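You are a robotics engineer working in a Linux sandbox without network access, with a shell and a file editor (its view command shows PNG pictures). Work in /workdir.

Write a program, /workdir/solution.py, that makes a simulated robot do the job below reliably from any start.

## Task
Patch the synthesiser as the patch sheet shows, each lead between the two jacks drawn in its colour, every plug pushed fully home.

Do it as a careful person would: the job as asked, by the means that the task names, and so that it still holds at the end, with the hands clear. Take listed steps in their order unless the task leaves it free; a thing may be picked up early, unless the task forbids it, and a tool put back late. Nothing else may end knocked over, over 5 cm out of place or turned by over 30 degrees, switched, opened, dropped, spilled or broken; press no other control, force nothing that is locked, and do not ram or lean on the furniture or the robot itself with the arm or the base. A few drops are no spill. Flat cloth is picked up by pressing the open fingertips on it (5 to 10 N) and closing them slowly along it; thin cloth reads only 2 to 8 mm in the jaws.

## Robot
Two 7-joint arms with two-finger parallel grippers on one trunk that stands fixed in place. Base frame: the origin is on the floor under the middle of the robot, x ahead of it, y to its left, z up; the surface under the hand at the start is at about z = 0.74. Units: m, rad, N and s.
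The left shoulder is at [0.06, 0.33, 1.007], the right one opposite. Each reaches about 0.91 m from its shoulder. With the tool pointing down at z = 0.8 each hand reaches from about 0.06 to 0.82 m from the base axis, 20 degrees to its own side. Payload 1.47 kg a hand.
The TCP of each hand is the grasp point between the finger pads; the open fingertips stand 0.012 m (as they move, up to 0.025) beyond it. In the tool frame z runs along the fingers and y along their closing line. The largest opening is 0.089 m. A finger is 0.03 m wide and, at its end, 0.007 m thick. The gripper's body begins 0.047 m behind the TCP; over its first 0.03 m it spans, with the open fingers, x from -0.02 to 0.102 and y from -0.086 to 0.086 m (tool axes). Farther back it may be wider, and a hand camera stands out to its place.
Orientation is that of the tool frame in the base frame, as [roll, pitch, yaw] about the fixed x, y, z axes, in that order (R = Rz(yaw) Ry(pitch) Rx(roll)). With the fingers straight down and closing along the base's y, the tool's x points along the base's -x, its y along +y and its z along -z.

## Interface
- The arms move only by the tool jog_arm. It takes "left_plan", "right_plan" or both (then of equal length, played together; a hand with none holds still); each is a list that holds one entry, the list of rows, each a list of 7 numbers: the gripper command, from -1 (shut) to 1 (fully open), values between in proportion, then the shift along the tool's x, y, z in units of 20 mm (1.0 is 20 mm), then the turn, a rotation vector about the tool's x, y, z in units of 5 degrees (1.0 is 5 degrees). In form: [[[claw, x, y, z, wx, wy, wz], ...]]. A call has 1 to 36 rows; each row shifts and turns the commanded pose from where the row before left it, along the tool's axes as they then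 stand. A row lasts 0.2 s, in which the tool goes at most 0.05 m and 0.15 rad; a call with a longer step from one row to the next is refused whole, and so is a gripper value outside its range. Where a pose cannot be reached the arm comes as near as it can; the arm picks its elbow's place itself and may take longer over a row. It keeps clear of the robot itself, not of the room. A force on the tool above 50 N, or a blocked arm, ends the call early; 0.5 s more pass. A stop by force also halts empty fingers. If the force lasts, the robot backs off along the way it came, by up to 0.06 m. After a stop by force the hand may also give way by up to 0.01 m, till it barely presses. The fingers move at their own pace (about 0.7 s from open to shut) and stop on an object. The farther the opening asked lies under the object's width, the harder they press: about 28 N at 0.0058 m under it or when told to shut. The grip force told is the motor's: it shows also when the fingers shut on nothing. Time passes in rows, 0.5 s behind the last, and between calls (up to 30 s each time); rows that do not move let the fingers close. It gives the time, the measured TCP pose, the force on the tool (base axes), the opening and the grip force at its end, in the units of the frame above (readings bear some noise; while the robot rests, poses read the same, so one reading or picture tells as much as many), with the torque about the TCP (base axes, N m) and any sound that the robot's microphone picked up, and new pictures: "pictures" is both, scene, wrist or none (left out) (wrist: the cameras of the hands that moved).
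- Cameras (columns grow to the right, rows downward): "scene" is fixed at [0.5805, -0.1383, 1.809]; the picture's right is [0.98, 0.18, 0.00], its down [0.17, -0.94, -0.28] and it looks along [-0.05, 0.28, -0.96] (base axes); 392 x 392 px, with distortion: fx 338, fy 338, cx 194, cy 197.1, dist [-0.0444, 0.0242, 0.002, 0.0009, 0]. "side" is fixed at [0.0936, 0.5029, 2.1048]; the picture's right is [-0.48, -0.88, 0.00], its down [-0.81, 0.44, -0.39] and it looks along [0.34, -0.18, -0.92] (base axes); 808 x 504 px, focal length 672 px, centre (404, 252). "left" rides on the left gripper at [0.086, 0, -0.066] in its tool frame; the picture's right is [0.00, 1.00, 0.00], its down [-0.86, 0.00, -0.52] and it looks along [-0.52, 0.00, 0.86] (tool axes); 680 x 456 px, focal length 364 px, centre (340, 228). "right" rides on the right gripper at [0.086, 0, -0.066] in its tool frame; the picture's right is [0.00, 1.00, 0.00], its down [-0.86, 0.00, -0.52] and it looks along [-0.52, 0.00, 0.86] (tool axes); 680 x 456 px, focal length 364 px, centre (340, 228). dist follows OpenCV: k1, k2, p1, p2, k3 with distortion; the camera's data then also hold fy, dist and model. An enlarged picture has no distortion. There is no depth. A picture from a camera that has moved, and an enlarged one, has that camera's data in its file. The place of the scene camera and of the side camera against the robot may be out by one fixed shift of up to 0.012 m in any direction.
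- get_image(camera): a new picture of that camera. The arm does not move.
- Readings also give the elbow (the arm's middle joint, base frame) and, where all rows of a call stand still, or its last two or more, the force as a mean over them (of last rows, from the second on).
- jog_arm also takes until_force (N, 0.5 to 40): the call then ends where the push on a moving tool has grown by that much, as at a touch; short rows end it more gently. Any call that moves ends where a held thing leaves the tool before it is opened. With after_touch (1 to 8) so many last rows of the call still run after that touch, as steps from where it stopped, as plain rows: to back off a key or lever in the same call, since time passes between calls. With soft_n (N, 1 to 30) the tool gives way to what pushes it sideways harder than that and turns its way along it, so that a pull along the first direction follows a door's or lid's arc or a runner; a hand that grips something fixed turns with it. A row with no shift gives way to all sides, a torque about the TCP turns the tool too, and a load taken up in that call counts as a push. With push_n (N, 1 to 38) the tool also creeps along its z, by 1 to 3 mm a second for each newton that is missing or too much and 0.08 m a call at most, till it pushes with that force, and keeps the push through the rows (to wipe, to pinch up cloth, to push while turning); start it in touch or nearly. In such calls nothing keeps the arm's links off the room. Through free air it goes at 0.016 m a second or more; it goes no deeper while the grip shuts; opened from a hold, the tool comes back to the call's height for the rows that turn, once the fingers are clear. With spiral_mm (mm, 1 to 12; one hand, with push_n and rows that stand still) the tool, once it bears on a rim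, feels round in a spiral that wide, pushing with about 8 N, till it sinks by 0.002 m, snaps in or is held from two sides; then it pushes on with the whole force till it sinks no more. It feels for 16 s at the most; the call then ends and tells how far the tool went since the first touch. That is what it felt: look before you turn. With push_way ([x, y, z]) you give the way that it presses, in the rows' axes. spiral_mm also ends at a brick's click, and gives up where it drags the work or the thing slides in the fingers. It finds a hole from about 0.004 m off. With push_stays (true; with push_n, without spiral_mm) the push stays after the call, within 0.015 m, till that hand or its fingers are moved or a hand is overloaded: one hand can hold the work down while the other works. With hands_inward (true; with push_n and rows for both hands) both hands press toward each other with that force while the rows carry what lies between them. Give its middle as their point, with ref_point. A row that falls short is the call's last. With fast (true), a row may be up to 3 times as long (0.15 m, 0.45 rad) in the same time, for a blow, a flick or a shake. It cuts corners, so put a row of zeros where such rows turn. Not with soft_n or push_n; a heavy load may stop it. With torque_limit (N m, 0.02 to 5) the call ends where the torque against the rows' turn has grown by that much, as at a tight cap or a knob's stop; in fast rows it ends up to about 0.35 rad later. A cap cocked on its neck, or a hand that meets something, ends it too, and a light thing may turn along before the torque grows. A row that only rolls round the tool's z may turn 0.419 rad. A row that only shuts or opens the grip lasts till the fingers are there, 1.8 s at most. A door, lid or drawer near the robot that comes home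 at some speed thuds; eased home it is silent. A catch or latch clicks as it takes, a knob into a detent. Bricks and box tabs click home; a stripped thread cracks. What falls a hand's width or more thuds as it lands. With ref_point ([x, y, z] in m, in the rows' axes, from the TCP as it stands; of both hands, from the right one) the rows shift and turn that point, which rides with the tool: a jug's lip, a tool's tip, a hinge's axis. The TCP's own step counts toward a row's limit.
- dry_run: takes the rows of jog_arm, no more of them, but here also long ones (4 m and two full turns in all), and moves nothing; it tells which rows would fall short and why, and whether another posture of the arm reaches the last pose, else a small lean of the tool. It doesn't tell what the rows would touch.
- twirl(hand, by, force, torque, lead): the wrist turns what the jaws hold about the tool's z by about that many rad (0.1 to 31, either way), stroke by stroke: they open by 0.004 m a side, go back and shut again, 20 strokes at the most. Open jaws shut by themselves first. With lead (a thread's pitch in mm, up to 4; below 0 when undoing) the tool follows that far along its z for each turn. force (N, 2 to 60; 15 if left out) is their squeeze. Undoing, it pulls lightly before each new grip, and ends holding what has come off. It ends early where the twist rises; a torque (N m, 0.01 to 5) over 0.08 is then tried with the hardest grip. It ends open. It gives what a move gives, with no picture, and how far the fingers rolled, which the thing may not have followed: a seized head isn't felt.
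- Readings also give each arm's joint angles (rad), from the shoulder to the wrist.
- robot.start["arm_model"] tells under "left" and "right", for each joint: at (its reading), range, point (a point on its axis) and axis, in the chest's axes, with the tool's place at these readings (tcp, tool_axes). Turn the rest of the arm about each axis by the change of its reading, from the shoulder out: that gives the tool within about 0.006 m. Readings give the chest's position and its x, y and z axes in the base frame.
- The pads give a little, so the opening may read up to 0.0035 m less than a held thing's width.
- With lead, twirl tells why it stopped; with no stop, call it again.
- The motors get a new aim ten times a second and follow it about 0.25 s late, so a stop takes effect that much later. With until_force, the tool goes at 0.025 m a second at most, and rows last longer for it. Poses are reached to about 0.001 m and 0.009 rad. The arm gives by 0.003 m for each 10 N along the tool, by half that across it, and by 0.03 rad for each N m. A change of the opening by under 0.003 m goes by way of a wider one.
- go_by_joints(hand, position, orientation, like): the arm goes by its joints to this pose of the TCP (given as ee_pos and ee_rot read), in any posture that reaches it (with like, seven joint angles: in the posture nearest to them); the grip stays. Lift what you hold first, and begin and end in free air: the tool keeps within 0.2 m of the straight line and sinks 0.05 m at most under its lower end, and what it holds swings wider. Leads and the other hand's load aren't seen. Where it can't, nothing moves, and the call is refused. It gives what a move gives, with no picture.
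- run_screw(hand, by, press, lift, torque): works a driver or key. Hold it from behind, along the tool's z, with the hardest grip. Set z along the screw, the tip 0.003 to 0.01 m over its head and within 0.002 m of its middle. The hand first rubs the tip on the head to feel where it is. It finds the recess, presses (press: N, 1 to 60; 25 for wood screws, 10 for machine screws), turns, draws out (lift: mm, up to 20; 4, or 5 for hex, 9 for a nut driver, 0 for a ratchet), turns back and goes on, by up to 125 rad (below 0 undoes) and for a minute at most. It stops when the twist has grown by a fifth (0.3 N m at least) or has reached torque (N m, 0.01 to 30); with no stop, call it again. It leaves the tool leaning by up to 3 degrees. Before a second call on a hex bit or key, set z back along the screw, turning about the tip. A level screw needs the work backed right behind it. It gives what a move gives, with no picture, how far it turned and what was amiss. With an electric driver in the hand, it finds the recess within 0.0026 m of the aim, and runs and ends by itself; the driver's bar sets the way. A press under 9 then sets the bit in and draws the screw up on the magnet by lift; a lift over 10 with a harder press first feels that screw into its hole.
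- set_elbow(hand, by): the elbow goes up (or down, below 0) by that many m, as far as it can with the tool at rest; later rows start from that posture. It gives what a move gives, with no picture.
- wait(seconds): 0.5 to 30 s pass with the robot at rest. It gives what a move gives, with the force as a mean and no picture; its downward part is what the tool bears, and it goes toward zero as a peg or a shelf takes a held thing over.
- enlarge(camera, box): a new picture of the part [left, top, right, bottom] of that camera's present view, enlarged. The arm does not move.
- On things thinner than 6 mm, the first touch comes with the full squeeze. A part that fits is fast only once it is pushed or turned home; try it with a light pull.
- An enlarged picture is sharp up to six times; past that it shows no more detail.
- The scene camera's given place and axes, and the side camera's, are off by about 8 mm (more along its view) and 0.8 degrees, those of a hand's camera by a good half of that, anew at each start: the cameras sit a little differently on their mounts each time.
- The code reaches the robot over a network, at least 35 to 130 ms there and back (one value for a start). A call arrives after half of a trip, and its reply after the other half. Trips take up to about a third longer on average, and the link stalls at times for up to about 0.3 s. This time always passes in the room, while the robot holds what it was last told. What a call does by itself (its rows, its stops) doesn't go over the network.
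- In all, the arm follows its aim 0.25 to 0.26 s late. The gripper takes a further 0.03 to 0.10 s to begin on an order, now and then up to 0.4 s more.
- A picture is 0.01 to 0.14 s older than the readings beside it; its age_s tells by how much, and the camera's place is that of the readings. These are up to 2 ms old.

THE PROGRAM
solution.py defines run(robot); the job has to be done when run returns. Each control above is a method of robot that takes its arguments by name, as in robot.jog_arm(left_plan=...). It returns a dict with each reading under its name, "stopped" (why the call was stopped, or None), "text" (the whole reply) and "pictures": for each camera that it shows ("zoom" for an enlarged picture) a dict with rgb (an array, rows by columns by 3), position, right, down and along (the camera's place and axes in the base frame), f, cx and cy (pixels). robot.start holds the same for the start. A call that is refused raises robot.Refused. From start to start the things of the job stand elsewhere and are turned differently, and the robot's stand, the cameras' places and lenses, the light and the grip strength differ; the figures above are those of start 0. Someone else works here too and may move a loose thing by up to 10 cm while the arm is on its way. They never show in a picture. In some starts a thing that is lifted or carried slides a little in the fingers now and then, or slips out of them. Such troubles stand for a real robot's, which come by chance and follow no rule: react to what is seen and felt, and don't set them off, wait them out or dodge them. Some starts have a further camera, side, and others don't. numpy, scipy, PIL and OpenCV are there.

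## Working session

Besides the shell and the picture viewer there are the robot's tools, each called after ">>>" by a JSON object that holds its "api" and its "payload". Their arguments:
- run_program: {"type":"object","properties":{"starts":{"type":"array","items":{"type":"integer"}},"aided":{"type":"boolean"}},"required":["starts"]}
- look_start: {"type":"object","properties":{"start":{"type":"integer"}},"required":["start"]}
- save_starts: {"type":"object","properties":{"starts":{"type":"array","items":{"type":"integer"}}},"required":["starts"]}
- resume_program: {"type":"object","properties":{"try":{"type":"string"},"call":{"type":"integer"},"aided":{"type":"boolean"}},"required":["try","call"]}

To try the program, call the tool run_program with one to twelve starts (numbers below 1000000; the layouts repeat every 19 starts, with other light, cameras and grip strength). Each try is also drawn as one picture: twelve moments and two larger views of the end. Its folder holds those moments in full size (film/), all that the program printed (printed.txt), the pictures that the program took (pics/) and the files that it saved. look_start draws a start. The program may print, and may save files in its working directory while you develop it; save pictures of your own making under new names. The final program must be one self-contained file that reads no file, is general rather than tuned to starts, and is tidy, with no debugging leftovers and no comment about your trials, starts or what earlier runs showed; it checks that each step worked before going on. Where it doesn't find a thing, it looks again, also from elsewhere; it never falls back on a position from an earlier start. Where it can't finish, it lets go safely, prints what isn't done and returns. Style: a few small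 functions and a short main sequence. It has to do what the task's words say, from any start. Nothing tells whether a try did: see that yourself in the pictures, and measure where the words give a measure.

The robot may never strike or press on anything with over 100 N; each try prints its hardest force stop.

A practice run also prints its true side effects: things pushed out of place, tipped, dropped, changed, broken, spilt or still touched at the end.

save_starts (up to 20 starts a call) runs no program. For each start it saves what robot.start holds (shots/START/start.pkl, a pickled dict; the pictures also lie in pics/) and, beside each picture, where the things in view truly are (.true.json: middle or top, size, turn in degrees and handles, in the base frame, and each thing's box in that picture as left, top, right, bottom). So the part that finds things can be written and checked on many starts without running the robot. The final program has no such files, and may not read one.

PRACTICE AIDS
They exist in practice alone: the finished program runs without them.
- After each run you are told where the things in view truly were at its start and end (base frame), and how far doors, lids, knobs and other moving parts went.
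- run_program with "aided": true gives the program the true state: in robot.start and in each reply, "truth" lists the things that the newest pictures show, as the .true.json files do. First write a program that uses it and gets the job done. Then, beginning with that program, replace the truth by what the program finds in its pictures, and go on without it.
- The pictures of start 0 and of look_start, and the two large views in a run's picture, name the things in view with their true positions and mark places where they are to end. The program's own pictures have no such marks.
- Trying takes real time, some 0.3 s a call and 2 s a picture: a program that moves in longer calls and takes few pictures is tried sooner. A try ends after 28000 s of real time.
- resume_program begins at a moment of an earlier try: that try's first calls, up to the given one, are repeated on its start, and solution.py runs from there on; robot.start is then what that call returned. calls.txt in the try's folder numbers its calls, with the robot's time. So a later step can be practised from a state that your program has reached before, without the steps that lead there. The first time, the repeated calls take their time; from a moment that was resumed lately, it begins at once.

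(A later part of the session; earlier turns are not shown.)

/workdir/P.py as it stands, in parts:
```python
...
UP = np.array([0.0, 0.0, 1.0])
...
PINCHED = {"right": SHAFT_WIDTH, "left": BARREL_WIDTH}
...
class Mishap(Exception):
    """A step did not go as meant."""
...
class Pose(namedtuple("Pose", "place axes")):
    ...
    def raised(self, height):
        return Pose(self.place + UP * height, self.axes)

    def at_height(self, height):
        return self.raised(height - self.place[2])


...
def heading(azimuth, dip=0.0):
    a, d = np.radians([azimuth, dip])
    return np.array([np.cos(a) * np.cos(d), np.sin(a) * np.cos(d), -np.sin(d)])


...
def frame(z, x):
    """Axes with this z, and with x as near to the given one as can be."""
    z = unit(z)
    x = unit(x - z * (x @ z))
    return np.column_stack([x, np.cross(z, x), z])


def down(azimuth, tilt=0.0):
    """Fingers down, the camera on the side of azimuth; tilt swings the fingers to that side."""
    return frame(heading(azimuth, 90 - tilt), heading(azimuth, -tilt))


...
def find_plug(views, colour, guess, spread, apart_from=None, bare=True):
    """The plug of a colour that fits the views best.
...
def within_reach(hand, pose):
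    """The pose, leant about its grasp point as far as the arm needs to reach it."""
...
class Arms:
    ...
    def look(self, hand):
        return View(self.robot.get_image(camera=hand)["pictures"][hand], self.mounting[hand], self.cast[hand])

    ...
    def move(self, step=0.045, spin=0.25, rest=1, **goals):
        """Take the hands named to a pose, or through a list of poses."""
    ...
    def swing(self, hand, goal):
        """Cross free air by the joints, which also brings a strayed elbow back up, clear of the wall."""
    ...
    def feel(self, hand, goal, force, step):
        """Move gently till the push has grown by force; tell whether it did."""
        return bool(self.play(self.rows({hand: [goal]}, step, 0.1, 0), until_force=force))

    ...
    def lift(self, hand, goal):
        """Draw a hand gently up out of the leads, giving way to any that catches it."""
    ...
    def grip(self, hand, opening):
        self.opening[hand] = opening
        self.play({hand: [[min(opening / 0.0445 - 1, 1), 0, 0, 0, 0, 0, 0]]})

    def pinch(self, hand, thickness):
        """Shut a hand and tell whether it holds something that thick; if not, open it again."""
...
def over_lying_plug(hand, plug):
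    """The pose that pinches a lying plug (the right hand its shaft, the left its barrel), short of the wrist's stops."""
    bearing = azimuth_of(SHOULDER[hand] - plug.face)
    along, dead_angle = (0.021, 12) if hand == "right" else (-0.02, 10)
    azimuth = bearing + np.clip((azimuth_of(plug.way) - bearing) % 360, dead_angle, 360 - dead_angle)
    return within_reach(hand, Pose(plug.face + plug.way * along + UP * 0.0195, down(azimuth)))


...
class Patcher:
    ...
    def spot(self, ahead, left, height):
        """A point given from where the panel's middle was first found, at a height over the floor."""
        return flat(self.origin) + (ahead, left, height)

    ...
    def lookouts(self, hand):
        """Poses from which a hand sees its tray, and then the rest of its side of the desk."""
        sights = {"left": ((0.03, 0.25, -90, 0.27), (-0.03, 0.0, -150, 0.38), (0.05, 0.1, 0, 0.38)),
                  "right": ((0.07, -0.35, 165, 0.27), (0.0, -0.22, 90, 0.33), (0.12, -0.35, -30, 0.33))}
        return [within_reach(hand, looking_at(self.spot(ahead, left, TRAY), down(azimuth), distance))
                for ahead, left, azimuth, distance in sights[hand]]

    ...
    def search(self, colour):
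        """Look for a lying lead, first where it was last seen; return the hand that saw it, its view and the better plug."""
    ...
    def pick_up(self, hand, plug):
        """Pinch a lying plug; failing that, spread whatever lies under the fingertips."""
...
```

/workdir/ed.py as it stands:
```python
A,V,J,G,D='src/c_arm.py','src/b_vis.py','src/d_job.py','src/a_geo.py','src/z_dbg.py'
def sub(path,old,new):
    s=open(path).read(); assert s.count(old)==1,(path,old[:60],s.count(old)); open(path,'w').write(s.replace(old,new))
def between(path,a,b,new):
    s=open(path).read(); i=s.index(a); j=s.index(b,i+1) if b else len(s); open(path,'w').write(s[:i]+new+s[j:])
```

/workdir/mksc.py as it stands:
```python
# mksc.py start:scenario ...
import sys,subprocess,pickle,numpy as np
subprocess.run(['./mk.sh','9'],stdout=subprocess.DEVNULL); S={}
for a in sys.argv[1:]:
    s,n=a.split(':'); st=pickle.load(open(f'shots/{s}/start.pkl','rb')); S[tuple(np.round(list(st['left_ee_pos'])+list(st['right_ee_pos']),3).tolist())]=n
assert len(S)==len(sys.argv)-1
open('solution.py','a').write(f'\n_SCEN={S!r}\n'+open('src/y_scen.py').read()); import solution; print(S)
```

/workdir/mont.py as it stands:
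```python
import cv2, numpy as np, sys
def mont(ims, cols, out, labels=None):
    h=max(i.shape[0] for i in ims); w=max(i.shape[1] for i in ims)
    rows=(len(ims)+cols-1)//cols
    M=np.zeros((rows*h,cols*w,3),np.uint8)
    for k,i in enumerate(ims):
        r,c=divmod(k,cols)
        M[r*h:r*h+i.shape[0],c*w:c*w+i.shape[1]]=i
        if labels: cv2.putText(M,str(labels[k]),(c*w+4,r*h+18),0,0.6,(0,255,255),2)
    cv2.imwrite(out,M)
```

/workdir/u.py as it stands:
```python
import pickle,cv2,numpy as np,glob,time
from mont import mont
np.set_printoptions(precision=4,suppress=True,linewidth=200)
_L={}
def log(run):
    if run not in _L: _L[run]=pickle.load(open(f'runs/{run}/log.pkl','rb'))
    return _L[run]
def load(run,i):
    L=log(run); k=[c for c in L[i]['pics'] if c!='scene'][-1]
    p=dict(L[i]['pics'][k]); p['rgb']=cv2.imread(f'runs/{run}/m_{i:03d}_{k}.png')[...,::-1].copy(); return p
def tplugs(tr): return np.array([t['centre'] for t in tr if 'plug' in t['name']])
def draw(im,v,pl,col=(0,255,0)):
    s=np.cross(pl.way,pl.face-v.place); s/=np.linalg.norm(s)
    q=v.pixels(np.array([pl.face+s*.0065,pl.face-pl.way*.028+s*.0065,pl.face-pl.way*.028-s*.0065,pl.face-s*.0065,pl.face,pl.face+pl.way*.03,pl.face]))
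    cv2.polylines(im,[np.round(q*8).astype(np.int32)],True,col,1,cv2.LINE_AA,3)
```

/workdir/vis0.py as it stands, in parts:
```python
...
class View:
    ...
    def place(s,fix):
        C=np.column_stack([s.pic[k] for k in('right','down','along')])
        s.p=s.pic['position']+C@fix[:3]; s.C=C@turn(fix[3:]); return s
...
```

```bash
cd /workdir && python3 sm.py 028; cat lg.py; grep -il "leant\|wall" runs/028*/printed.txt; python3 - <<'EOF'
from u import *
for s in (15,17,12,16):
    L=log(f'028_start{s}')
    for i,r in enumerate(L):
        t=r.get('text','')
        if r.get('stopped') and ('50 N' in str(r.get('stopped')) or 'block' in str(r.get('stopped'))) or 'leant' in t: print(s,i,r['who'],r['stopped'],t[:300].replace('\n',' '))
EOF
```

```text
== 028_start12 S=(0.56,0.09) n=310 t=401 real=5min elbow 0.279@125 scenario lay_blue,purple / leads 1.0 mishaps 9
   77 blue catch: fake miss
   85 blue catch: fake miss
   93 blue catch: fake miss
   125 blue fetch.move: the left forearm leant on something, up to 50 N
   126 blue fetch.move: a move was stopped
   127 blue pass_to_right.move: the left forearm leant on something, up to 14 N
   204 purple fetch.pick_up: its plug was not gripped
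   229 purple fetch.pick_up: its plug was not gripped
   254 purple fetch.pick_up: its plug was not gripped
   281 purple fetch.pick_up: its plug was not gripped
   306 purple fetch.pick_up: its plug was not gripped
== 028_start15 S=(0.51,0.10) n=256 t=311 real=4min elbow 0.264@246 cenario lay_yellow,blue / The yellow lead is put aside: fake miss; its loose plug was lost from sight; its plug was not gripped. / leads 0.0 mishaps 9
   77 yellow catch: fake miss
   85 yellow catch: fake miss
   93 yellow catch: fake miss
   150 yellow catch: its loose plug was lost from sight
   157 yellow catch: its loose plug was lost from sight
   164 yellow catch: its loose plug was lost from sight
   199 yellow fetch.pick_up: its plug was not gripped
   227 blue fetch.pick_up: its plug was not gripped
   252 blue fetch.pick_up: its plug was not gripped
== 028_start16 S=(0.62,0.10) n=198 t=258 real=4min elbow 0.260@0 scenario lay_yellow / All leads are patched. / leads 1.0 mishaps 4
   77 yellow catch: fake miss
   85 yellow catch: fake miss
   93 yellow catch: fake miss
   126 yellow fetch.move: a move was stopped
   181 yellow SNAG l z0.855 F[-0.3, -1.9, -3.1] M[-0.03, 0.0, -0.03]
== 028_start17 S=(0.51,0.14) n=283 t=407 real=7min elbow 0.232@200 scenario letgo / All leads are patched. / leads 2.0 mishaps 7
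   54 white attempt.advance: fake take
   56 white attempt.advance: fake take
   58 white attempt.advance: fake take
   61 white attempt.lay_down.swing ERR go_by_joints Refused('it found no way there; nothing moved')
   172 yellow attempt.advance: fake catch
   173 yellow attempt.advance: fake catch
   174 yellow attempt.advance: fake catch
   231 yellow catch.pinch_shaft: the right hand missed a plug's shaft
# lg.py RUN [from [to]] : compact log
import sys,glob
from u import *
from scipy.spatial.transform import Rotation as Rot
def f(v,n=3): return '('+','.join('%.*f'%(n,x) for x in v)+')'
def line(L,i,run=None):
    r=L[i]; n=r['name']; s=f"{i} {r['who']}"
    if n=='find_plug':
        face,way,fit=r['out']; s+=f" PLUG {r['args'][1]} fit {fit:.2f} {f(face)} way {f(way,2)}"
        tr=L[r['args'][0][-1][1]].get('truth')
        if tr:
            T=tplugs(tr)
            if len(T):
                e=T-(face-.005*way); e=e[np.linalg.norm(e,axis=1).argmin()]*1000
                if np.linalg.norm(e)<28: s+=' truth-est '+f(e,1)
        return s
    if n=='find_nut': return s+' NUT '+('None' if r['out'] is None else f((r['out']-r['args'][1])*1000,1))
    if n=='calibrate': return s+' CAL '+f(r['out'][0][0],4)
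    if n in('read_sheet','note','MISHAP'): return s+' '+n+' '+str(r['out']).replace('array','').replace(' ','')[:200]
    if n=='ERR': return s+' ERR '+r['text'].strip().split('\n')[-1][:300]
    if n=='match_panel': return s+' PANEL '+f((r['out'][0][0]-r['args'][1][0])*1000,1)+' %.2f'%r['out'][1]
    if n in('colour_cast','STATE','sits_home'): return None
    if n in('get_image','enlarge'): return None
    s+=f" t={r['time_s']:.0f} r{r['real']:.0f}"
    hs=[h for h in('left','right') if h+'_plan' in r['opts'] or r['opts'].get('hand')==h]
    for h in hs:
        s+=f" {h[0].upper()}{f(r[h+'_ee_pos'])} w{r[h+'_grip_width']*1000:.1f}"
        F=r[h+'_force']
        if np.linalg.norm(F)>2.5: s+=' F'+f(F,0)
        if '-q' in sys.argv: s+=' q'+f(r[h+'_joint angles'][2:],1)
    ex=[l for l in r['text'].split('\n') if l and not l.startswith(('left','right','chest','time','truth','head','stops so far','hardest press'))]
    if ex: s+=' '+' | '.join('TOUCH' if 'as much as was asked' in l else l for l in ex)[:200]
    return s
if __name__=='__main__':
    a=[x for x in sys.argv[1:] if x!='-q']
    run=glob.glob('runs/'+a[0])[0][5:]; L=log(run)
    lo=int(a[1]) if len(a)>1 else 0; lo=lo if lo>=0 else max(len(L)+lo,0); hi=int(a[2]) if len(a)>2 else len(L)
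    for i in range(lo,min(hi,len(L))):
        s=line(L,i)
        if s: print(s.replace('patch_lead.','').replace('advance.',''))
12 125 advance.fetch.move stopped in row 21 (left hand): the arm was blocked; the commanded pose is now the measured one time_s: 158.6 left_ee_pos: [0.6363, 0.3946, 0.9233] left_ee_rot: [-3.096, -0.002, -1.582] left_force: [-0.3, -0.1, 0.2] left_moment: [0.01, -0.01, 0.03] left_grip_width: 0.0129 left_finger_force: 27.8 left_joint angles: [-0.353, 0.382, 0.279, 1.696, -0.112, 1.033, -1.621] left_elbow: [0.209, 0.3688,
12 127 advance.pass_to_right.move None time_s: 162.4 left_ee_pos: [0.6073, -0.1614, 1.2185] left_ee_rot: [1.328, -1.564, 0.238] left_force: [-0.5, 0.3, 0.1] left_moment: [0.03, 0.0, -0.01] left_grip_width: 0.0129 left_finger_force: 28.0 left_joint angles: [-0.073, 0.62, 0.864, 1.326, 1.269, 0.817, -1.801] left_elbow: [0.2624, 0.305, 1.22
16 125 advance.fetch.move stopped in row 14 (left hand): the force on the tool passed its limit at 50 N (the readings are from after the stop); the commanded pose is now the measured one time_s: 149.2 left_ee_pos: [0.8244, 0.3771, 0.8402] left_ee_rot: [3.081, -0.323, 0.16] left_force: [0.7, -0.9, -0.1] left_moment: [0.0, -0.02, -0.01] left_grip_width: 0.0129 left_finger_force: 27.6 left_joint angles: [0.019, 0.984, -0.159, 1.037, 0.218, 0.806, -0.021] left_elbow: [0.3308, 0.3357, 1.
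```

```bash
cd /workdir && python3 lg.py 028_start12 94 130 -q; echo; python3 lg.py 028_start16 94 130 -q; cat sh.py
```

```text
94 let_go.grip t=96 r1 R(0.577,-0.194,0.934) w30.0 q(-0.2,1.9,1.5,1.8,0.6)
95 attempt.withdraw.move t=98 r1 R(0.577,-0.273,0.930) w30.0 q(-0.2,1.7,1.4,2.0,0.6)
96 attempt.withdraw.feel t=100 r1 R(0.576,-0.297,0.928) w30.0 q(-0.2,1.7,1.4,2.0,0.6)
97 withdraw.lift.feel t=104 r3 R(0.576,-0.297,1.031) w30.0 q(-0.2,1.7,1.4,2.0,0.8)
98 attempt.withdraw.swing t=108 r4 R(0.539,-0.330,1.020) w30.0 q(0.0,1.9,0.0,1.3,-2.1)
99 lay_down.lift.feel t=110 r2 L(0.615,-0.180,1.260) w12.6 q(0.1,1.1,-1.4,1.0,1.5)
100 attempt.lay_down.swing t=114 r6 L(0.619,0.331,1.260) w12.6 q(0.1,0.9,-0.0,1.7,-1.6)
101 attempt.lay_down.move t=118 r6 L(0.708,0.331,0.838) w12.6 q(0.0,1.3,-0.0,1.1,-1.6)
102 attempt.lay_down.feel t=120 r4 L(0.709,0.331,0.815) w12.6 q(0.0,1.4,-0.0,1.0,-1.6) TOUCH
103 let_go.grip t=121 r1 L(0.709,0.331,0.815) w29.4 q(0.0,1.4,-0.0,1.0,-1.6)
104 attempt.withdraw.feel t=123 r1 L(0.708,0.331,0.839) w29.4 q(0.0,1.3,-0.0,1.1,-1.6)
105 withdraw.lift.feel t=131 r4 L(0.708,0.331,1.030) w29.4 q(0.0,0.8,-0.0,1.6,-1.6)
106 attempt.withdraw.swing t=133 r1 L(0.528,0.280,1.080) w29.4 q(-0.1,1.7,-0.0,1.4,-0.1)
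107 fetch.search.lying_plug PLUG blue fit 0.82 (0.732,0.343,0.752) way (0.10,-0.98,-0.17) truth-est (-1.7,-0.9,0.7)
108 fetch.search.lying_plug PLUG blue fit 0.73 (0.710,0.325,0.789) way (-0.07,-0.99,0.11)
109 fetch.search.lying_plug PLUG blue fit 0.00 (0.687,-0.363,0.744) way (-0.99,-0.10,0.11) truth-est (-25.0,7.1,10.3)
110 fetch.search.lying_plug PLUG blue fit 0.00 (0.675,-0.359,0.774) way (-0.99,-0.10,0.11) truth-est (-12.8,4.0,-19.7)
111 search.look_from.swing t=138 r2 L(0.589,0.325,1.040) w29.4 q(0.1,1.6,-0.0,1.3,-1.6)
112 search.look_from.move t=139 r1 L(0.589,0.325,0.933) w29.4 q(0.1,1.9,-0.0,1.1,-1.5)
114 fetch.search.lying_plug PLUG blue fit 0.85 (0.617,0.404,0.756) way (-0.99,0.01,0.16) truth-est (-1.8,-4.7,6.0)
115 fetch.search.lying_plug PLUG blue fit 0.74 (0.614,0.392,0.774) way (-0.99,0.01,0.15) truth-est (1.2,6.7,-11.9)
116 fetch.search.lying_plug PLUG blue fit 0.78 (0.684,0.369,0.750) way (0.32,-0.94,-0.10) truth-est (-2.4,-1.2,5.4)
117 fetch.search.lying_plug PLUG blue fit 0.72 (0.673,0.356,0.776) way (0.30,-0.94,-0.17) truth-est (8.2,12.0,-20.7)
118 fetch.move t=146 r3 L(0.637,0.402,0.832) w29.4 q(-0.6,1.7,0.4,0.9,2.7)
120 fetch PLUG blue fit 0.80 (0.616,0.400,0.762) way (-0.99,0.04,0.11) truth-est (-0.9,-0.8,-0.1)
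121 fetch.pick_up.feel t=150 r1 L(0.635,0.400,0.790) w29.4 q(-0.5,1.7,0.4,0.9,2.7)
122 fetch.pick_up.feel t=152 r2 L(0.636,0.400,0.780) w29.4 q(-0.5,1.7,0.4,0.8,2.7) TOUCH
123 fetch.pick_up.move t=152 r1 L(0.636,0.399,0.781) w29.4 q(-0.5,1.8,0.4,0.8,2.7)
124 pick_up.pinch.grip t=154 r2 L(0.636,0.400,0.781) w12.9 q(-0.5,1.7,0.4,0.8,2.7)
125 fetch.move t=159 r8 L(0.636,0.395,0.923) w12.9 q(0.3,1.7,-0.1,1.0,-1.6) the left forearm leant on something, up to 50 N | stopped in row 21 (left hand): the arm was blocked; the commanded pose is now the measured one
126 fetch.move MISHAP ('amovewasstopped',)
127 pass_to_right.move t=162 r6 L(0.607,-0.161,1.218) w12.9 q(0.9,1.3,1.3,0.8,-1.8) R(0.610,-0.260,1.260) w40.2 q(0.0,1.4,1.5,1.9,-1.8) the left forearm leant on something, up to 14 N

94 let_go.grip t=90 r1 R(0.606,-0.187,0.936) w29.7 q(0.2,1.7,1.4,1.7,0.7)
95 attempt.withdraw.move t=92 r1 R(0.605,-0.267,0.931) w29.7 q(0.1,1.6,1.3,1.8,0.7)
96 attempt.withdraw.feel t=93 r1 R(0.605,-0.291,0.929) w29.7 q(0.1,1.6,1.3,1.8,0.7)
97 withdraw.lift.feel t=98 r3 R(0.605,-0.291,1.031) w29.7 q(0.1,1.6,1.3,1.9,0.8)
98 attempt.withdraw.swing t=102 r4 R(0.599,-0.320,1.020) w29.7 q(0.1,1.6,-0.0,1.3,-2.1)
99 lay_down.lift.feel t=103 r2 L(0.647,-0.170,1.260) w12.9 q(-0.2,1.0,-1.3,0.9,1.4)
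100 attempt.lay_down.swing t=108 r5 L(0.678,0.340,1.260) w12.9 q(0.0,0.8,-0.0,1.5,-1.6)
101 attempt.lay_down.move t=111 r5 L(0.768,0.342,0.838) w12.9 q(0.0,0.8,-0.0,1.3,-1.6)
102 attempt.lay_down.feel t=113 r3 L(0.767,0.340,0.813) w12.9 q(0.0,0.8,-0.0,1.2,-1.6) TOUCH
103 let_go.grip t=114 r2 L(0.767,0.340,0.813) w29.6 q(0.0,0.8,-0.0,1.2,-1.6)
104 attempt.withdraw.feel t=116 r1 L(0.767,0.339,0.838) w29.6 q(0.0,0.9,-0.0,1.2,-1.6)
105 withdraw.lift.feel t=124 r4 L(0.767,0.340,1.030) w29.6 q(0.1,0.9,-0.0,1.3,-1.6)
106 attempt.withdraw.swing t=127 r1 L(0.588,0.291,1.080) w29.6 q(-0.0,1.5,0.0,1.5,-0.1)
107 fetch.search.lying_plug PLUG yellow fit 0.92 (0.551,0.344,0.752) way (-0.03,-0.99,-0.17) truth-est (0.4,-1.4,0.9)
108 fetch.search.lying_plug PLUG yellow fit 0.81 (0.565,0.330,0.784) way (0.07,-1.00,0.03)
109 fetch.search.lying_plug PLUG yellow fit 0.10 (0.890,-0.043,0.743) way (-0.08,1.00,0.05)
110 fetch.search.lying_plug PLUG yellow fit 0.11 (0.805,-0.360,0.779) way (-0.83,0.54,0.13)
111 search.look_from.swing t=131 r2 L(0.648,0.335,1.041) w29.6 q(0.0,1.3,-0.0,1.4,-1.6)
112 search.look_from.move t=132 r1 L(0.648,0.336,0.932) w29.6 q(0.0,1.6,-0.0,1.1,-1.6)
114 fetch.search.lying_plug PLUG yellow fit 0.86 (0.820,0.375,0.744) way (-0.94,0.28,0.17) truth-est (-10.7,-6.7,15.0)
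115 fetch.search.lying_plug PLUG yellow fit 0.80 (0.716,0.383,0.773) way (-0.84,-0.54,0.05) truth-est (3.3,6.6,-11.2)
116 fetch.search.lying_plug PLUG yellow fit 0.84 (0.727,0.401,0.743) way (-0.85,-0.51,-0.07) truth-est (-7.6,-11.3,18.7)
117 fetch.search.lying_plug PLUG yellow fit 0.80 (0.716,0.383,0.774) way (-0.84,-0.54,0.04) truth-est (3.4,6.7,-11.5)
118 fetch.move t=139 r3 L(0.840,0.367,0.820) w29.6 q(-0.6,0.9,0.7,0.9,2.6)
120 fetch PLUG yellow fit 0.72 (0.809,0.368,0.759) way (-0.95,0.19,0.26) truth-est (0.5,-0.1,0.5)
121 fetch.pick_up.feel t=142 r1 L(0.826,0.364,0.784) w29.6 q(-0.6,0.9,0.7,0.9,2.6)
122 fetch.pick_up.feel t=144 r1 L(0.828,0.365,0.769) w29.6 q(-0.6,0.8,0.7,0.9,2.7) TOUCH
123 fetch.pick_up.move t=145 r0 L(0.829,0.365,0.770) w29.6 q(-0.6,0.8,0.7,0.9,2.7)
124 pick_up.pinch.grip t=146 r1 L(0.829,0.365,0.770) w12.9 q(-0.6,0.8,0.7,0.9,2.7)
125 fetch.move t=149 r6 L(0.824,0.377,0.840) w12.9 q(-0.2,1.0,0.2,0.8,-0.0) stopped in row 14 (left hand): the force on the tool passed its limit at 50 N (the readings are from after the stop); the commanded pose is now the measured one
126 fetch.move MISHAP ('amovewasstopped',)
127 pass_to_right.move t=154 r8 L(0.643,-0.150,1.221) w12.9 q(0.9,1.2,1.1,0.8,-1.7) R(0.639,-0.248,1.261) w40.2 q(0.3,1.2,1.4,1.8,-1.7)
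# sh.py NNN cols s:i s:i ... 
import sys
from u import *
ims=[cv2.imread(glob.glob(f"runs/{sys.argv[1]}_start{a.split(':')[0]}/m_{int(a.split(':')[1]):03d}_*.png")[0]) for a in sys.argv[3:]]
c=int(sys.argv[2])
if c>2: ims=[cv2.resize(i,None,fx=2/c,fy=2/c,interpolation=cv2.INTER_AREA) for i in ims]
mont(ims,c,'v/a.png',sys.argv[3:])
```

```bash
cd /workdir && python3 lg.py 028_start12 185 310 | grep -v "search\|withdraw\|look_from" | head -60
```

```text
194 fetch.move t=258 r2 L(0.625,0.366,0.826) w29.5
196 fetch PLUG purple fit 0.68 (0.622,0.344,0.753) way (-0.06,-0.99,-0.10) truth-est (0.0,-1.9,1.8)
197 fetch.pick_up.feel t=262 r1 L(0.623,0.363,0.786) w29.5
198 fetch.pick_up.feel t=263 r1 L(0.624,0.364,0.785) w29.5 TOUCH
199 fetch.pick_up.move t=264 r1 L(0.624,0.364,0.786) w29.5
200 pick_up.pinch.grip t=264 r0 L(0.624,0.364,0.786) w0.0
201 pick_up.pinch.grip t=266 r1 L(0.624,0.364,0.786) w29.8
202 fetch.pick_up.move t=266 r1 L(0.625,0.364,0.785) w29.8 F(0,1,5)
203 fetch.pick_up.grip t=268 r2 L(0.624,0.364,0.785) w55.9
204 fetch.pick_up MISHAP ('itsplugwasnotgripped',)
219 fetch.move t=291 r2 L(0.651,0.367,0.826) w29.9
221 fetch PLUG purple fit 0.64 (0.644,0.346,0.750) way (-0.20,-0.97,-0.15) truth-est (-0.7,-3.1,2.8)
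222 fetch.pick_up.feel t=295 r1 L(0.647,0.366,0.786) w29.9
223 fetch.pick_up.feel t=296 r1 L(0.648,0.366,0.785) w29.9 TOUCH
224 fetch.pick_up.move t=296 r1 L(0.647,0.366,0.787) w29.9
225 pick_up.pinch.grip t=298 r1 L(0.647,0.366,0.787) w0.0
226 pick_up.pinch.grip t=299 r1 L(0.647,0.366,0.787) w29.9
227 fetch.pick_up.move t=300 r1 L(0.648,0.366,0.785) w29.9 F(1,1,3)
228 fetch.pick_up.grip t=301 r1 L(0.647,0.366,0.783) w55.8
229 fetch.pick_up MISHAP ('itsplugwasnotgripped',)
244 fetch.move t=324 r2 L(0.625,0.367,0.824) w29.6
246 fetch PLUG purple fit 0.66 (0.621,0.345,0.750) way (-0.06,-0.97,-0.23) truth-est (-0.0,-3.0,3.1)
247 fetch.pick_up.feel t=327 r1 L(0.622,0.363,0.786) w29.6
248 fetch.pick_up.feel t=328 r1 L(0.622,0.363,0.785) w29.6 TOUCH
249 fetch.pick_up.move t=329 r1 L(0.621,0.365,0.786) w29.6
250 pick_up.pinch.grip t=330 r1 L(0.621,0.364,0.786) w0.0
251 pick_up.pinch.grip t=331 r0 L(0.621,0.364,0.786) w30.2
252 fetch.pick_up.move t=332 r1 L(0.622,0.364,0.785) w30.2 F(0,0,4)
253 fetch.pick_up.grip t=333 r1 L(0.621,0.364,0.783) w56.2
254 fetch.pick_up MISHAP ('itsplugwasnotgripped',)
255 let_go.grip t=334 r1 L(0.623,0.365,0.786) w29.9 F(0,1,4)
259 let_go.grip t=349 r1 R(0.539,-0.329,1.020) w30.0
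271 fetch.move t=359 r1 L(0.651,0.367,0.828) w29.9
273 fetch PLUG purple fit 0.66 (0.645,0.345,0.751) way (-0.12,-0.98,-0.18) truth-est (-0.5,-2.2,3.3)
274 fetch.pick_up.feel t=362 r1 L(0.647,0.364,0.785) w29.9
275 fetch.pick_up.feel t=363 r1 L(0.647,0.365,0.784) w29.9 TOUCH
276 fetch.pick_up.move t=364 r1 L(0.647,0.365,0.785) w29.9
277 pick_up.pinch.grip t=365 r1 L(0.647,0.365,0.785) w0.3
278 pick_up.pinch.grip t=366 r1 L(0.647,0.365,0.785) w29.6
279 fetch.pick_up.move t=367 r1 L(0.648,0.364,0.784) w29.6 F(1,-0,3)
280 fetch.pick_up.grip t=368 r1 L(0.647,0.365,0.782) w56.1 F(0,0,2)
281 fetch.pick_up MISHAP ('itsplugwasnotgripped',)
296 fetch.move t=391 r2 L(0.618,0.367,0.826) w29.8
298 fetch PLUG purple fit 0.64 (0.616,0.346,0.750) way (-0.08,-0.97,-0.25) truth-est (-1.2,-2.9,2.5)
299 fetch.pick_up.feel t=394 r1 L(0.618,0.365,0.786) w29.8
300 fetch.pick_up.feel t=396 r1 L(0.618,0.365,0.780) w29.8 TOUCH
301 fetch.pick_up.move t=396 r0 L(0.618,0.365,0.782) w29.8
302 pick_up.pinch.grip t=397 r1 L(0.619,0.365,0.785) w0.0 F(-1,-0,4)
303 pick_up.pinch.grip t=399 r2 L(0.619,0.365,0.785) w30.3
304 fetch.pick_up.move t=400 r1 L(0.619,0.366,0.778) w30.3
305 fetch.pick_up.grip t=401 r1 L(0.619,0.366,0.778) w56.0
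306 fetch.pick_up MISHAP ('itsplugwasnotgripped',)
```

```bash
cd /workdir && python3 sh.py 028 2 12:113 12:195 16:113 15:149 15:226 12:297 2>&1 | tail -2; ls runs/028_start15 | tr '\n' ' '
```

```text
                    ~~~~~~~~~~~~~~~~~~~~~~~~~~~~~~~~~~~~~~~~~~~~~~~~~~~~~~~~~~~~~~~~~~~~~~~~~~~~~~~~~~~~~~~~~~^^^
IndexError: list index out of range
calls.txt film film.png log.pkl m_004_left.png m_006_left.png m_008_left.png m_010_left.png m_013_right.png m_015_right.png m_017_right.png m_026_right.png m_029_left.png m_030_right.png m_040_left.png m_046_left.png m_054_left.png m_055_right.png m_064_left.png m_071_right.png m_074_right.png m_079_right.png m_082_right.png m_087_right.png m_090_right.png m_113_left.png m_119_left.png m_128_left.png m_129_right.png m_138_left.png m_145_right.png m_148_right.png m_152_right.png m_155_right.png m_159_right.png m_162_right.png m_184_left.png m_190_left.png m_212_left.png m_218_left.png m_237_left.png m_243_left.png m_253_left.png m_254_right.png m_255_zoom.png pics printed.txt solution.py 
```

```bash
cd /workdir && python3 sh.py 028 2 12:113 12:195 16:113 15:148 15:184 15:218; python3 lg.py 028_start15 107 256 | grep -v "withdraw\|look_from" | cut -c1-150 | sed -n '1,200p' | grep -v "lying_plug" | head -60
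```

```text
118 fetch.move t=142 r3 L(0.608,0.409,0.824) w29.4
120 fetch PLUG yellow fit 0.53 (0.584,0.400,0.759) way (-0.99,0.07,-0.09) truth-est (-0.3,-2.4,1.0)
121 fetch.pick_up.feel t=146 r1 L(0.605,0.399,0.793) w29.4
122 fetch.pick_up.feel t=148 r3 L(0.605,0.398,0.778) w29.4 TOUCH
123 fetch.pick_up.move t=148 r1 L(0.604,0.398,0.779) w29.4
124 pick_up.pinch.grip t=150 r2 L(0.604,0.398,0.779) w13.0
125 fetch.move t=158 r14 L(0.563,0.009,1.311) w13.0
126 fetch.move t=159 r3 L(0.546,-0.111,1.317) w13.0
127 pass_to_right.move t=161 r3 L(0.558,-0.159,1.220) w13.0 R(0.558,-0.260,1.261) w40.1
130 pass_to_right PLUG yellow fit 0.74 (0.558,-0.177,1.239) way (-0.00,-0.03,1.00) truth-est (-0.3,-2.2,1.2)
131 pass_to_right.pinch_shaft.move t=163 r3 R(0.559,-0.190,1.259) w40.1
132 pinch_shaft.pinch.grip t=164 r2 R(0.559,-0.191,1.259) w6.0
133 pass_to_right.grip t=166 r1 L(0.559,-0.159,1.220) w39.6
134 pass_to_right.move t=168 r3 L(0.479,0.042,1.120) w39.6
135 present.move t=171 r3 R(0.619,-0.192,1.153) w6.0
136 take.swing t=174 r4 L(0.532,-0.180,1.253) w39.6
137 take.move t=175 r1 L(0.546,-0.180,1.232) w39.6
139 take PLUG yellow fit 0.87 (0.599,-0.181,1.160) way (0.94,0.02,-0.34) truth-est (1.3,-0.2,0.4)
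140 take.move t=178 r3 L(0.567,-0.181,1.173) w39.6
141 take.pinch.grip t=179 r2 L(0.567,-0.181,1.172) w12.8
142 take.grip t=180 r2 R(0.619,-0.192,1.153) w34.9
143 take.move t=181 r1 R(0.618,-0.247,1.154) w34.9
144 catch.move t=183 r3 L(0.564,-0.180,1.236) w12.8 R(0.523,-0.270,0.936) w70.1
146 catch PLUG yellow fit 0.37 (0.506,-0.198,0.966) way (-0.46,-0.41,-0.79) truth-est (6.4,-7.6,-3.3)
147 catch.move t=184 r1 R(0.506,-0.248,0.945) w70.1
149 catch PLUG yellow fit 0.30 (0.506,-0.208,0.956) way (-0.46,-0.38,-0.80) truth-est (6.6,2.3,7.6)
150 catch MISHAP ('itslooseplugwaslostfromsight',)
151 catch.move t=185 r1 L(0.564,-0.178,1.236) w12.8 R(0.524,-0.269,0.934) w70.1
153 catch PLUG yellow fit 0.33 (0.511,-0.202,0.968) way (-0.39,-0.42,-0.82) truth-est (2.3,-3.8,-4.1)
154 catch.move t=187 r2 R(0.511,-0.252,0.945) w70.1
156 catch PLUG yellow fit 0.32 (0.510,-0.200,0.966) way (-0.36,-0.42,-0.83) truth-est (3.2,-5.8,-2.1)
157 catch MISHAP ('itslooseplugwaslostfromsight',)
158 catch.move t=188 r1 L(0.564,-0.179,1.236) w12.8 R(0.524,-0.268,0.936) w70.1
160 catch PLUG yellow fit 0.36 (0.511,-0.202,0.968) way (-0.40,-0.42,-0.82) truth-est (1.7,-3.6,-3.8)
161 catch.move t=190 r1 R(0.511,-0.252,0.945) w70.1
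163 catch PLUG yellow fit 0.32 (0.510,-0.204,0.962) way (-0.35,-0.42,-0.84) truth-est (3.2,-1.9,1.9)
164 catch MISHAP ('itslooseplugwaslostfromsight',)
165 let_go.grip t=191 r1 R(0.511,-0.252,0.945) w30.0
170 lay_down.lift.feel t=203 r2 L(0.564,-0.179,1.260) w12.8
171 attempt.lay_down.swing t=208 r7 L(0.568,0.331,1.260) w12.8
172 attempt.lay_down.move t=212 r6 L(0.660,0.330,0.839) w12.8
173 attempt.lay_down.feel t=214 r4 L(0.657,0.331,0.814) w12.8 TOUCH
174 let_go.grip t=214 r2 L(0.657,0.331,0.814) w29.5
189 fetch.move t=236 r1 L(0.582,0.368,0.840) w29.5
191 fetch PLUG yellow fit 0.74 (0.595,0.351,0.756) way (0.54,-0.84,-0.03) truth-est (0.4,0.0,-1.0)
192 fetch.pick_up.feel t=239 r1 L(0.586,0.367,0.788) w29.5
193 fetch.pick_up.feel t=240 r1 L(0.585,0.367,0.784) w29.5 TOUCH
194 fetch.pick_up.move t=241 r1 L(0.586,0.367,0.785) w29.5
195 pick_up.pinch.grip t=242 r1 L(0.586,0.367,0.787) w0.0
196 pick_up.pinch.grip t=243 r0 L(0.585,0.367,0.786) w29.8
197 fetch.pick_up.move t=244 r1 L(0.586,0.367,0.784) w29.8 F(-1,-0,4)
198 fetch.pick_up.grip t=245 r2 L(0.586,0.367,0.783) w56.0 F(0,-1,2)
199 fetch.pick_up MISHAP ('itsplugwasnotgripped',)
200 let_go.grip t=246 r2 L(0.587,0.369,0.786) w30.2 F(-0,2,6)
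204 let_go.grip t=259 r0 R(0.488,-0.329,1.020) w30.0
205 lead note ('blue',)
217 fetch.move t=269 r1 L(0.665,0.382,0.822) w29.9
219 fetch PLUG blue fit 0.65 (0.643,0.362,0.757) way (-0.70,-0.70,-0.10) truth-est (0.6,0.6,-2.4)
220 fetch.pick_up.feel t=272 r2 L(0.657,0.375,0.789) w29.9
221 fetch.pick_up.feel t=273 r2 L(0.656,0.376,0.786) w29.9 TOUCH
```

View /workdir/v/a.png

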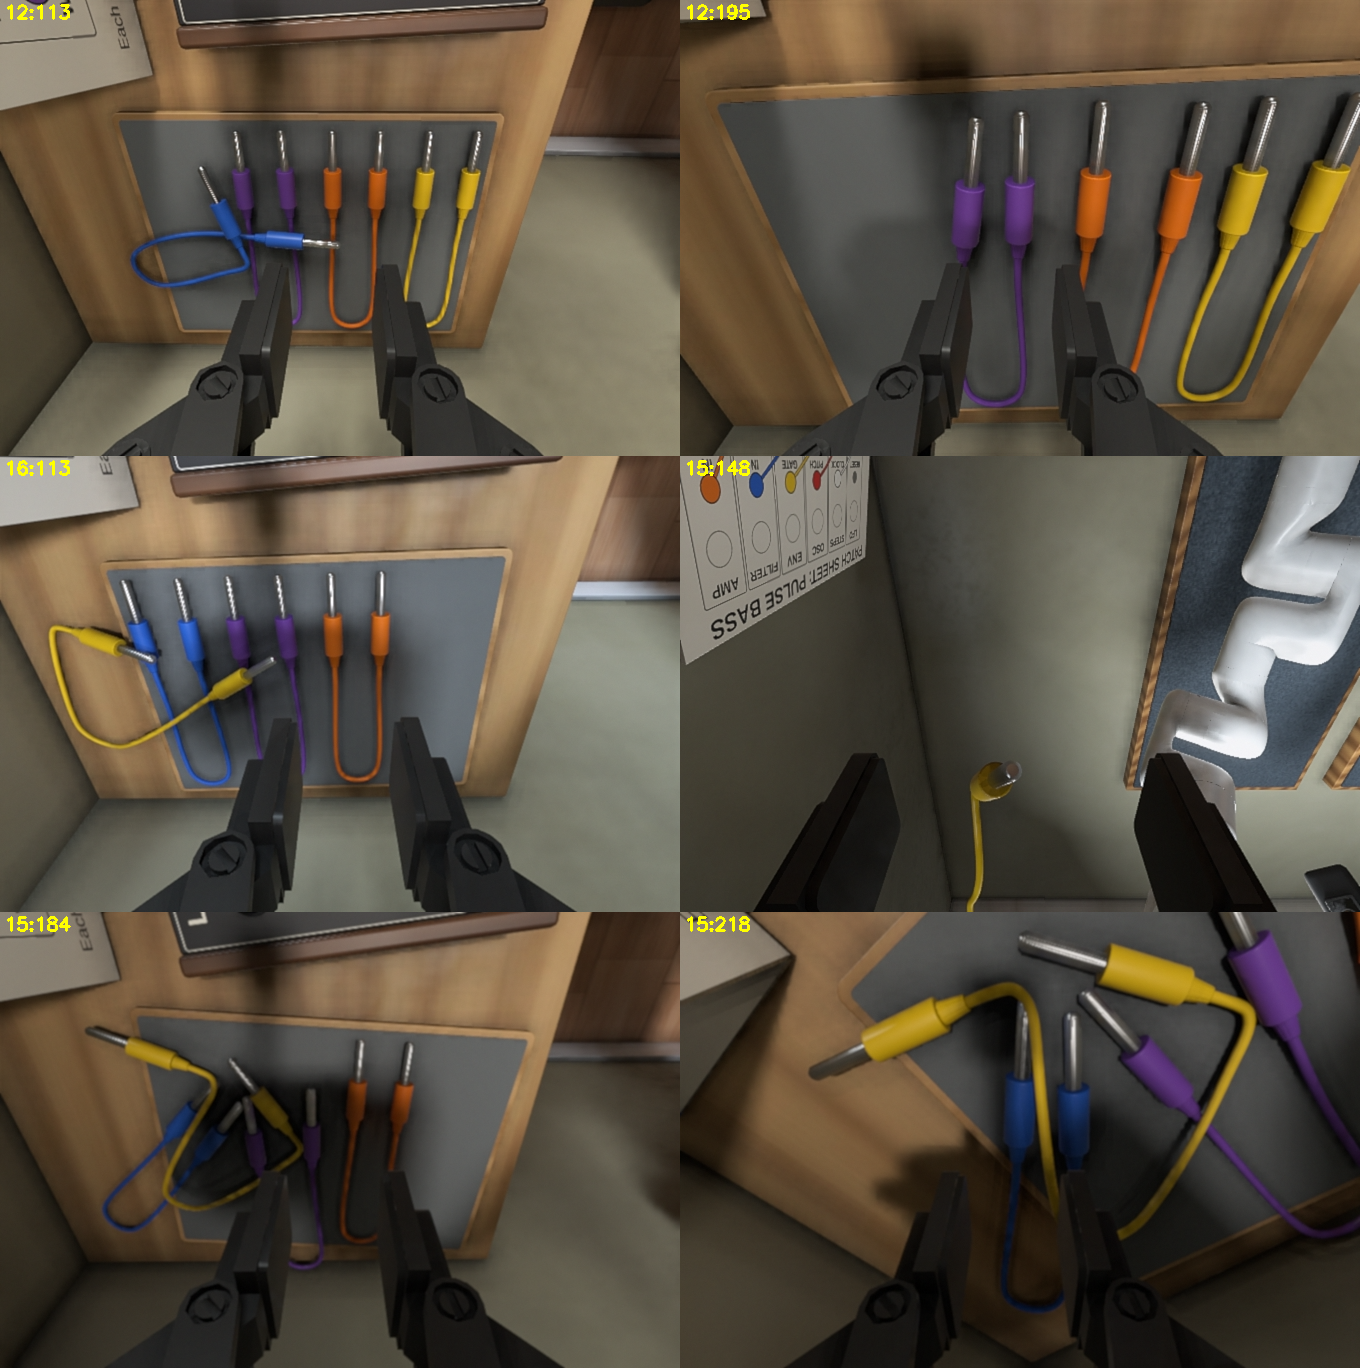

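```bash
cd /workdir && python3 - <<'EOF'
from ed import *
between(J,'    def pick_up','    def pinch_shaft','''    def pick_up(self, hand, plug):
        """Pinch a lying plug, a second time with narrow fingers; failing that, spread whatever lies under the fingertips."""
        arms, goal = self.arms, over_lying_plug(hand, plug)
        for again in (False, True):
            if again:
                arms.move(**{hand: goal.raised(0.02)}, rest=0)
                arms.grip(hand, PINCHED[hand] + 0.004)
            if arms.feel(hand, goal.raised(0.012), 10, 0.02):
                raise Mishap("something stood in the way of the hand")
            arms.feel(hand, goal.raised(-0.008), 6 if again else 3, 0.003)
            arms.move(**{hand: arms.pose(hand).raised(0.0015)}, rest=0)
            if arms.pinch(hand, PINCHED[hand]):
                return
        arms.move(**{hand: arms.pose(hand).raised(-0.004)}, rest=0)
        arms.grip(hand, PINCHED[hand] + 0.04)
        raise Mishap("its plug was not gripped")

    def carry(self, hand, astray):
        """Draw a lead up and towards the place where the hands meet; gently if it lay astray."""
        arms, pose = self.arms, self.arms.pose(hand)
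        beyond_panel = Pose(self.spot(0.04, -0.2, 1.32), down(-70, 90))
        if astray:
            arms.lift(hand, pose.at_height(1.24))
            if hand == "left":
                arms.swing(hand, beyond_panel)
        elif hand == "right":
            arms.move(right=[within_reach(hand, pose.raised(0.12)), within_reach(hand, pose.raised(0.33))])
        else:
            arms.move(left=[within_reach(hand, pose.raised(0.12)),
                            within_reach(hand, Pose(pose.raised(0.33).place, frame(heading(0, 65), heading(-90)))),
                            Pose(self.spot(0.09, 0.16, 1.3), frame(heading(-25, 35), heading(-90, -45))), beyond_panel])

    def fetch(self, colour):
        """Pick a lead up by one plug, or by the other after a miss."""
        arms = self.arms
        hand, view, plug = self.search(colour)
        self.other_end = not self.other_end
        astray = abs(plug.face[1] - self.panel.place[1]) < 0.2 or plug.way @ self.lookouts(hand)[0].axes[:, 0] < 0.8
        if astray:
            arms.swing(hand, within_reach(hand, over_lying_plug(hand, plug).raised(0.25)))
        arms.opening[hand] = PINCHED[hand] + 0.017
        arms.move(**{hand: within_reach(hand, over_lying_plug(hand, plug).raised(0.06))}, rest=2)
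        plug = find_plug([view, arms.look(hand)], colour, Pose(plug.face, frame(UP, plug.way)), (0.018, 0.015, 0.025, 15, 15))
        if plug.fit < 0.42:
            raise Mishap("it was no longer where it had been seen")
        self.pick_up(hand, plug)
        self.grasp, self.other_end = None, False
        self.carry(hand, astray)

''')
EOF
python3 - <<'EOF'
# how near do nominal picks come to the astray threshold?
from u import *
import P
lo={'left':[9,9],'right':[9,9]}
for d in sorted(glob.glob('runs/02[345]_*')):
    try: L=log(d[5:])
    except: continue
    cal=[r for r in L if r['name']=='calibrate']
    if not cal: continue
    S=cal[-1]['out'][0][0]
    for r in L:
        if r['name']=='find_plug' and r['who'].endswith('fetch'):
            g=r['args'][2]; face=g[0]; way=g[1][:,0]; h='left' if face[1]>S[1] else 'right'
            c=way@P.heading(-90 if h=='left' else 165); dy=abs(face[1]-S[1])
            if c<0.9 or dy<0.22: print(d,h,round(c,2),round(dy,3))
            lo[h]=[min(lo[h][0],c),min(lo[h][1],dy)]
print(lo)
EOF
```

```text
runs/023_start1011 right 0.54 0.405
runs/023_start1011 right 0.45 0.402
runs/023_start1011 right 0.33 0.405
runs/023_start1012 right 0.6 0.382
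runs/023_start1012 right 0.65 0.371
runs/023_start1012 right 0.67 0.427
runs/023_start1016 right 0.6 0.419
runs/023_start1016 right 0.62 0.417
runs/023_start1016 right 0.51 0.416
runs/023_start1016 right 0.5 0.413
runs/023_start1019 right 0.98 0.204
runs/023_start1020 right 0.75 0.373
runs/023_start1025 right 0.56 0.375
runs/023_start1025 right 0.59 0.373
runs/023_start1025 right 0.61 0.376
runs/023_start1025 right 0.6 0.419
runs/024_start4 right 0.98 0.201
runs/025_start3008 left 1.0 0.22
runs/025_start3008 left 1.0 0.217
{'left': [np.float64(0.9847251774458705), np.float64(0.21669754481710587)], 'right': [np.float64(0.3309121340482414), np.float64(0.20073580079978942)]}
```

```bash
cd /workdir && python3 - <<'EOF'
from ed import *
sub(J,'astray = abs(plug.face[1] - self.panel.place[1]) < 0.2 or plug.way @ self.lookouts(hand)[0].axes[:, 0] < 0.8','astray = abs(plug.face[1] - self.panel.place[1]) < 0.19 or (hand == "left" and plug.way[1] > -0.85)')
sub(D,'_MAXM=8','_MAXM=11')
EOF
python3 mksc.py 15:lay_yellow,blue 12:lay_blue,purple 16:lay_yellow,blue 7:dropR
```

```text
{(0.54, 0.387, 0.999, 0.445, -0.127, 1.038): 'lay_yellow,blue', (0.438, 0.33, 1.0, 0.375, -0.111, 1.104): 'lay_blue,purple', (0.38, 0.263, 1.073, 0.386, -0.07, 1.078): 'lay_yellow,blue', (0.354, 0.298, 1.093, 0.389, -0.046, 1.052): 'dropR'}
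```

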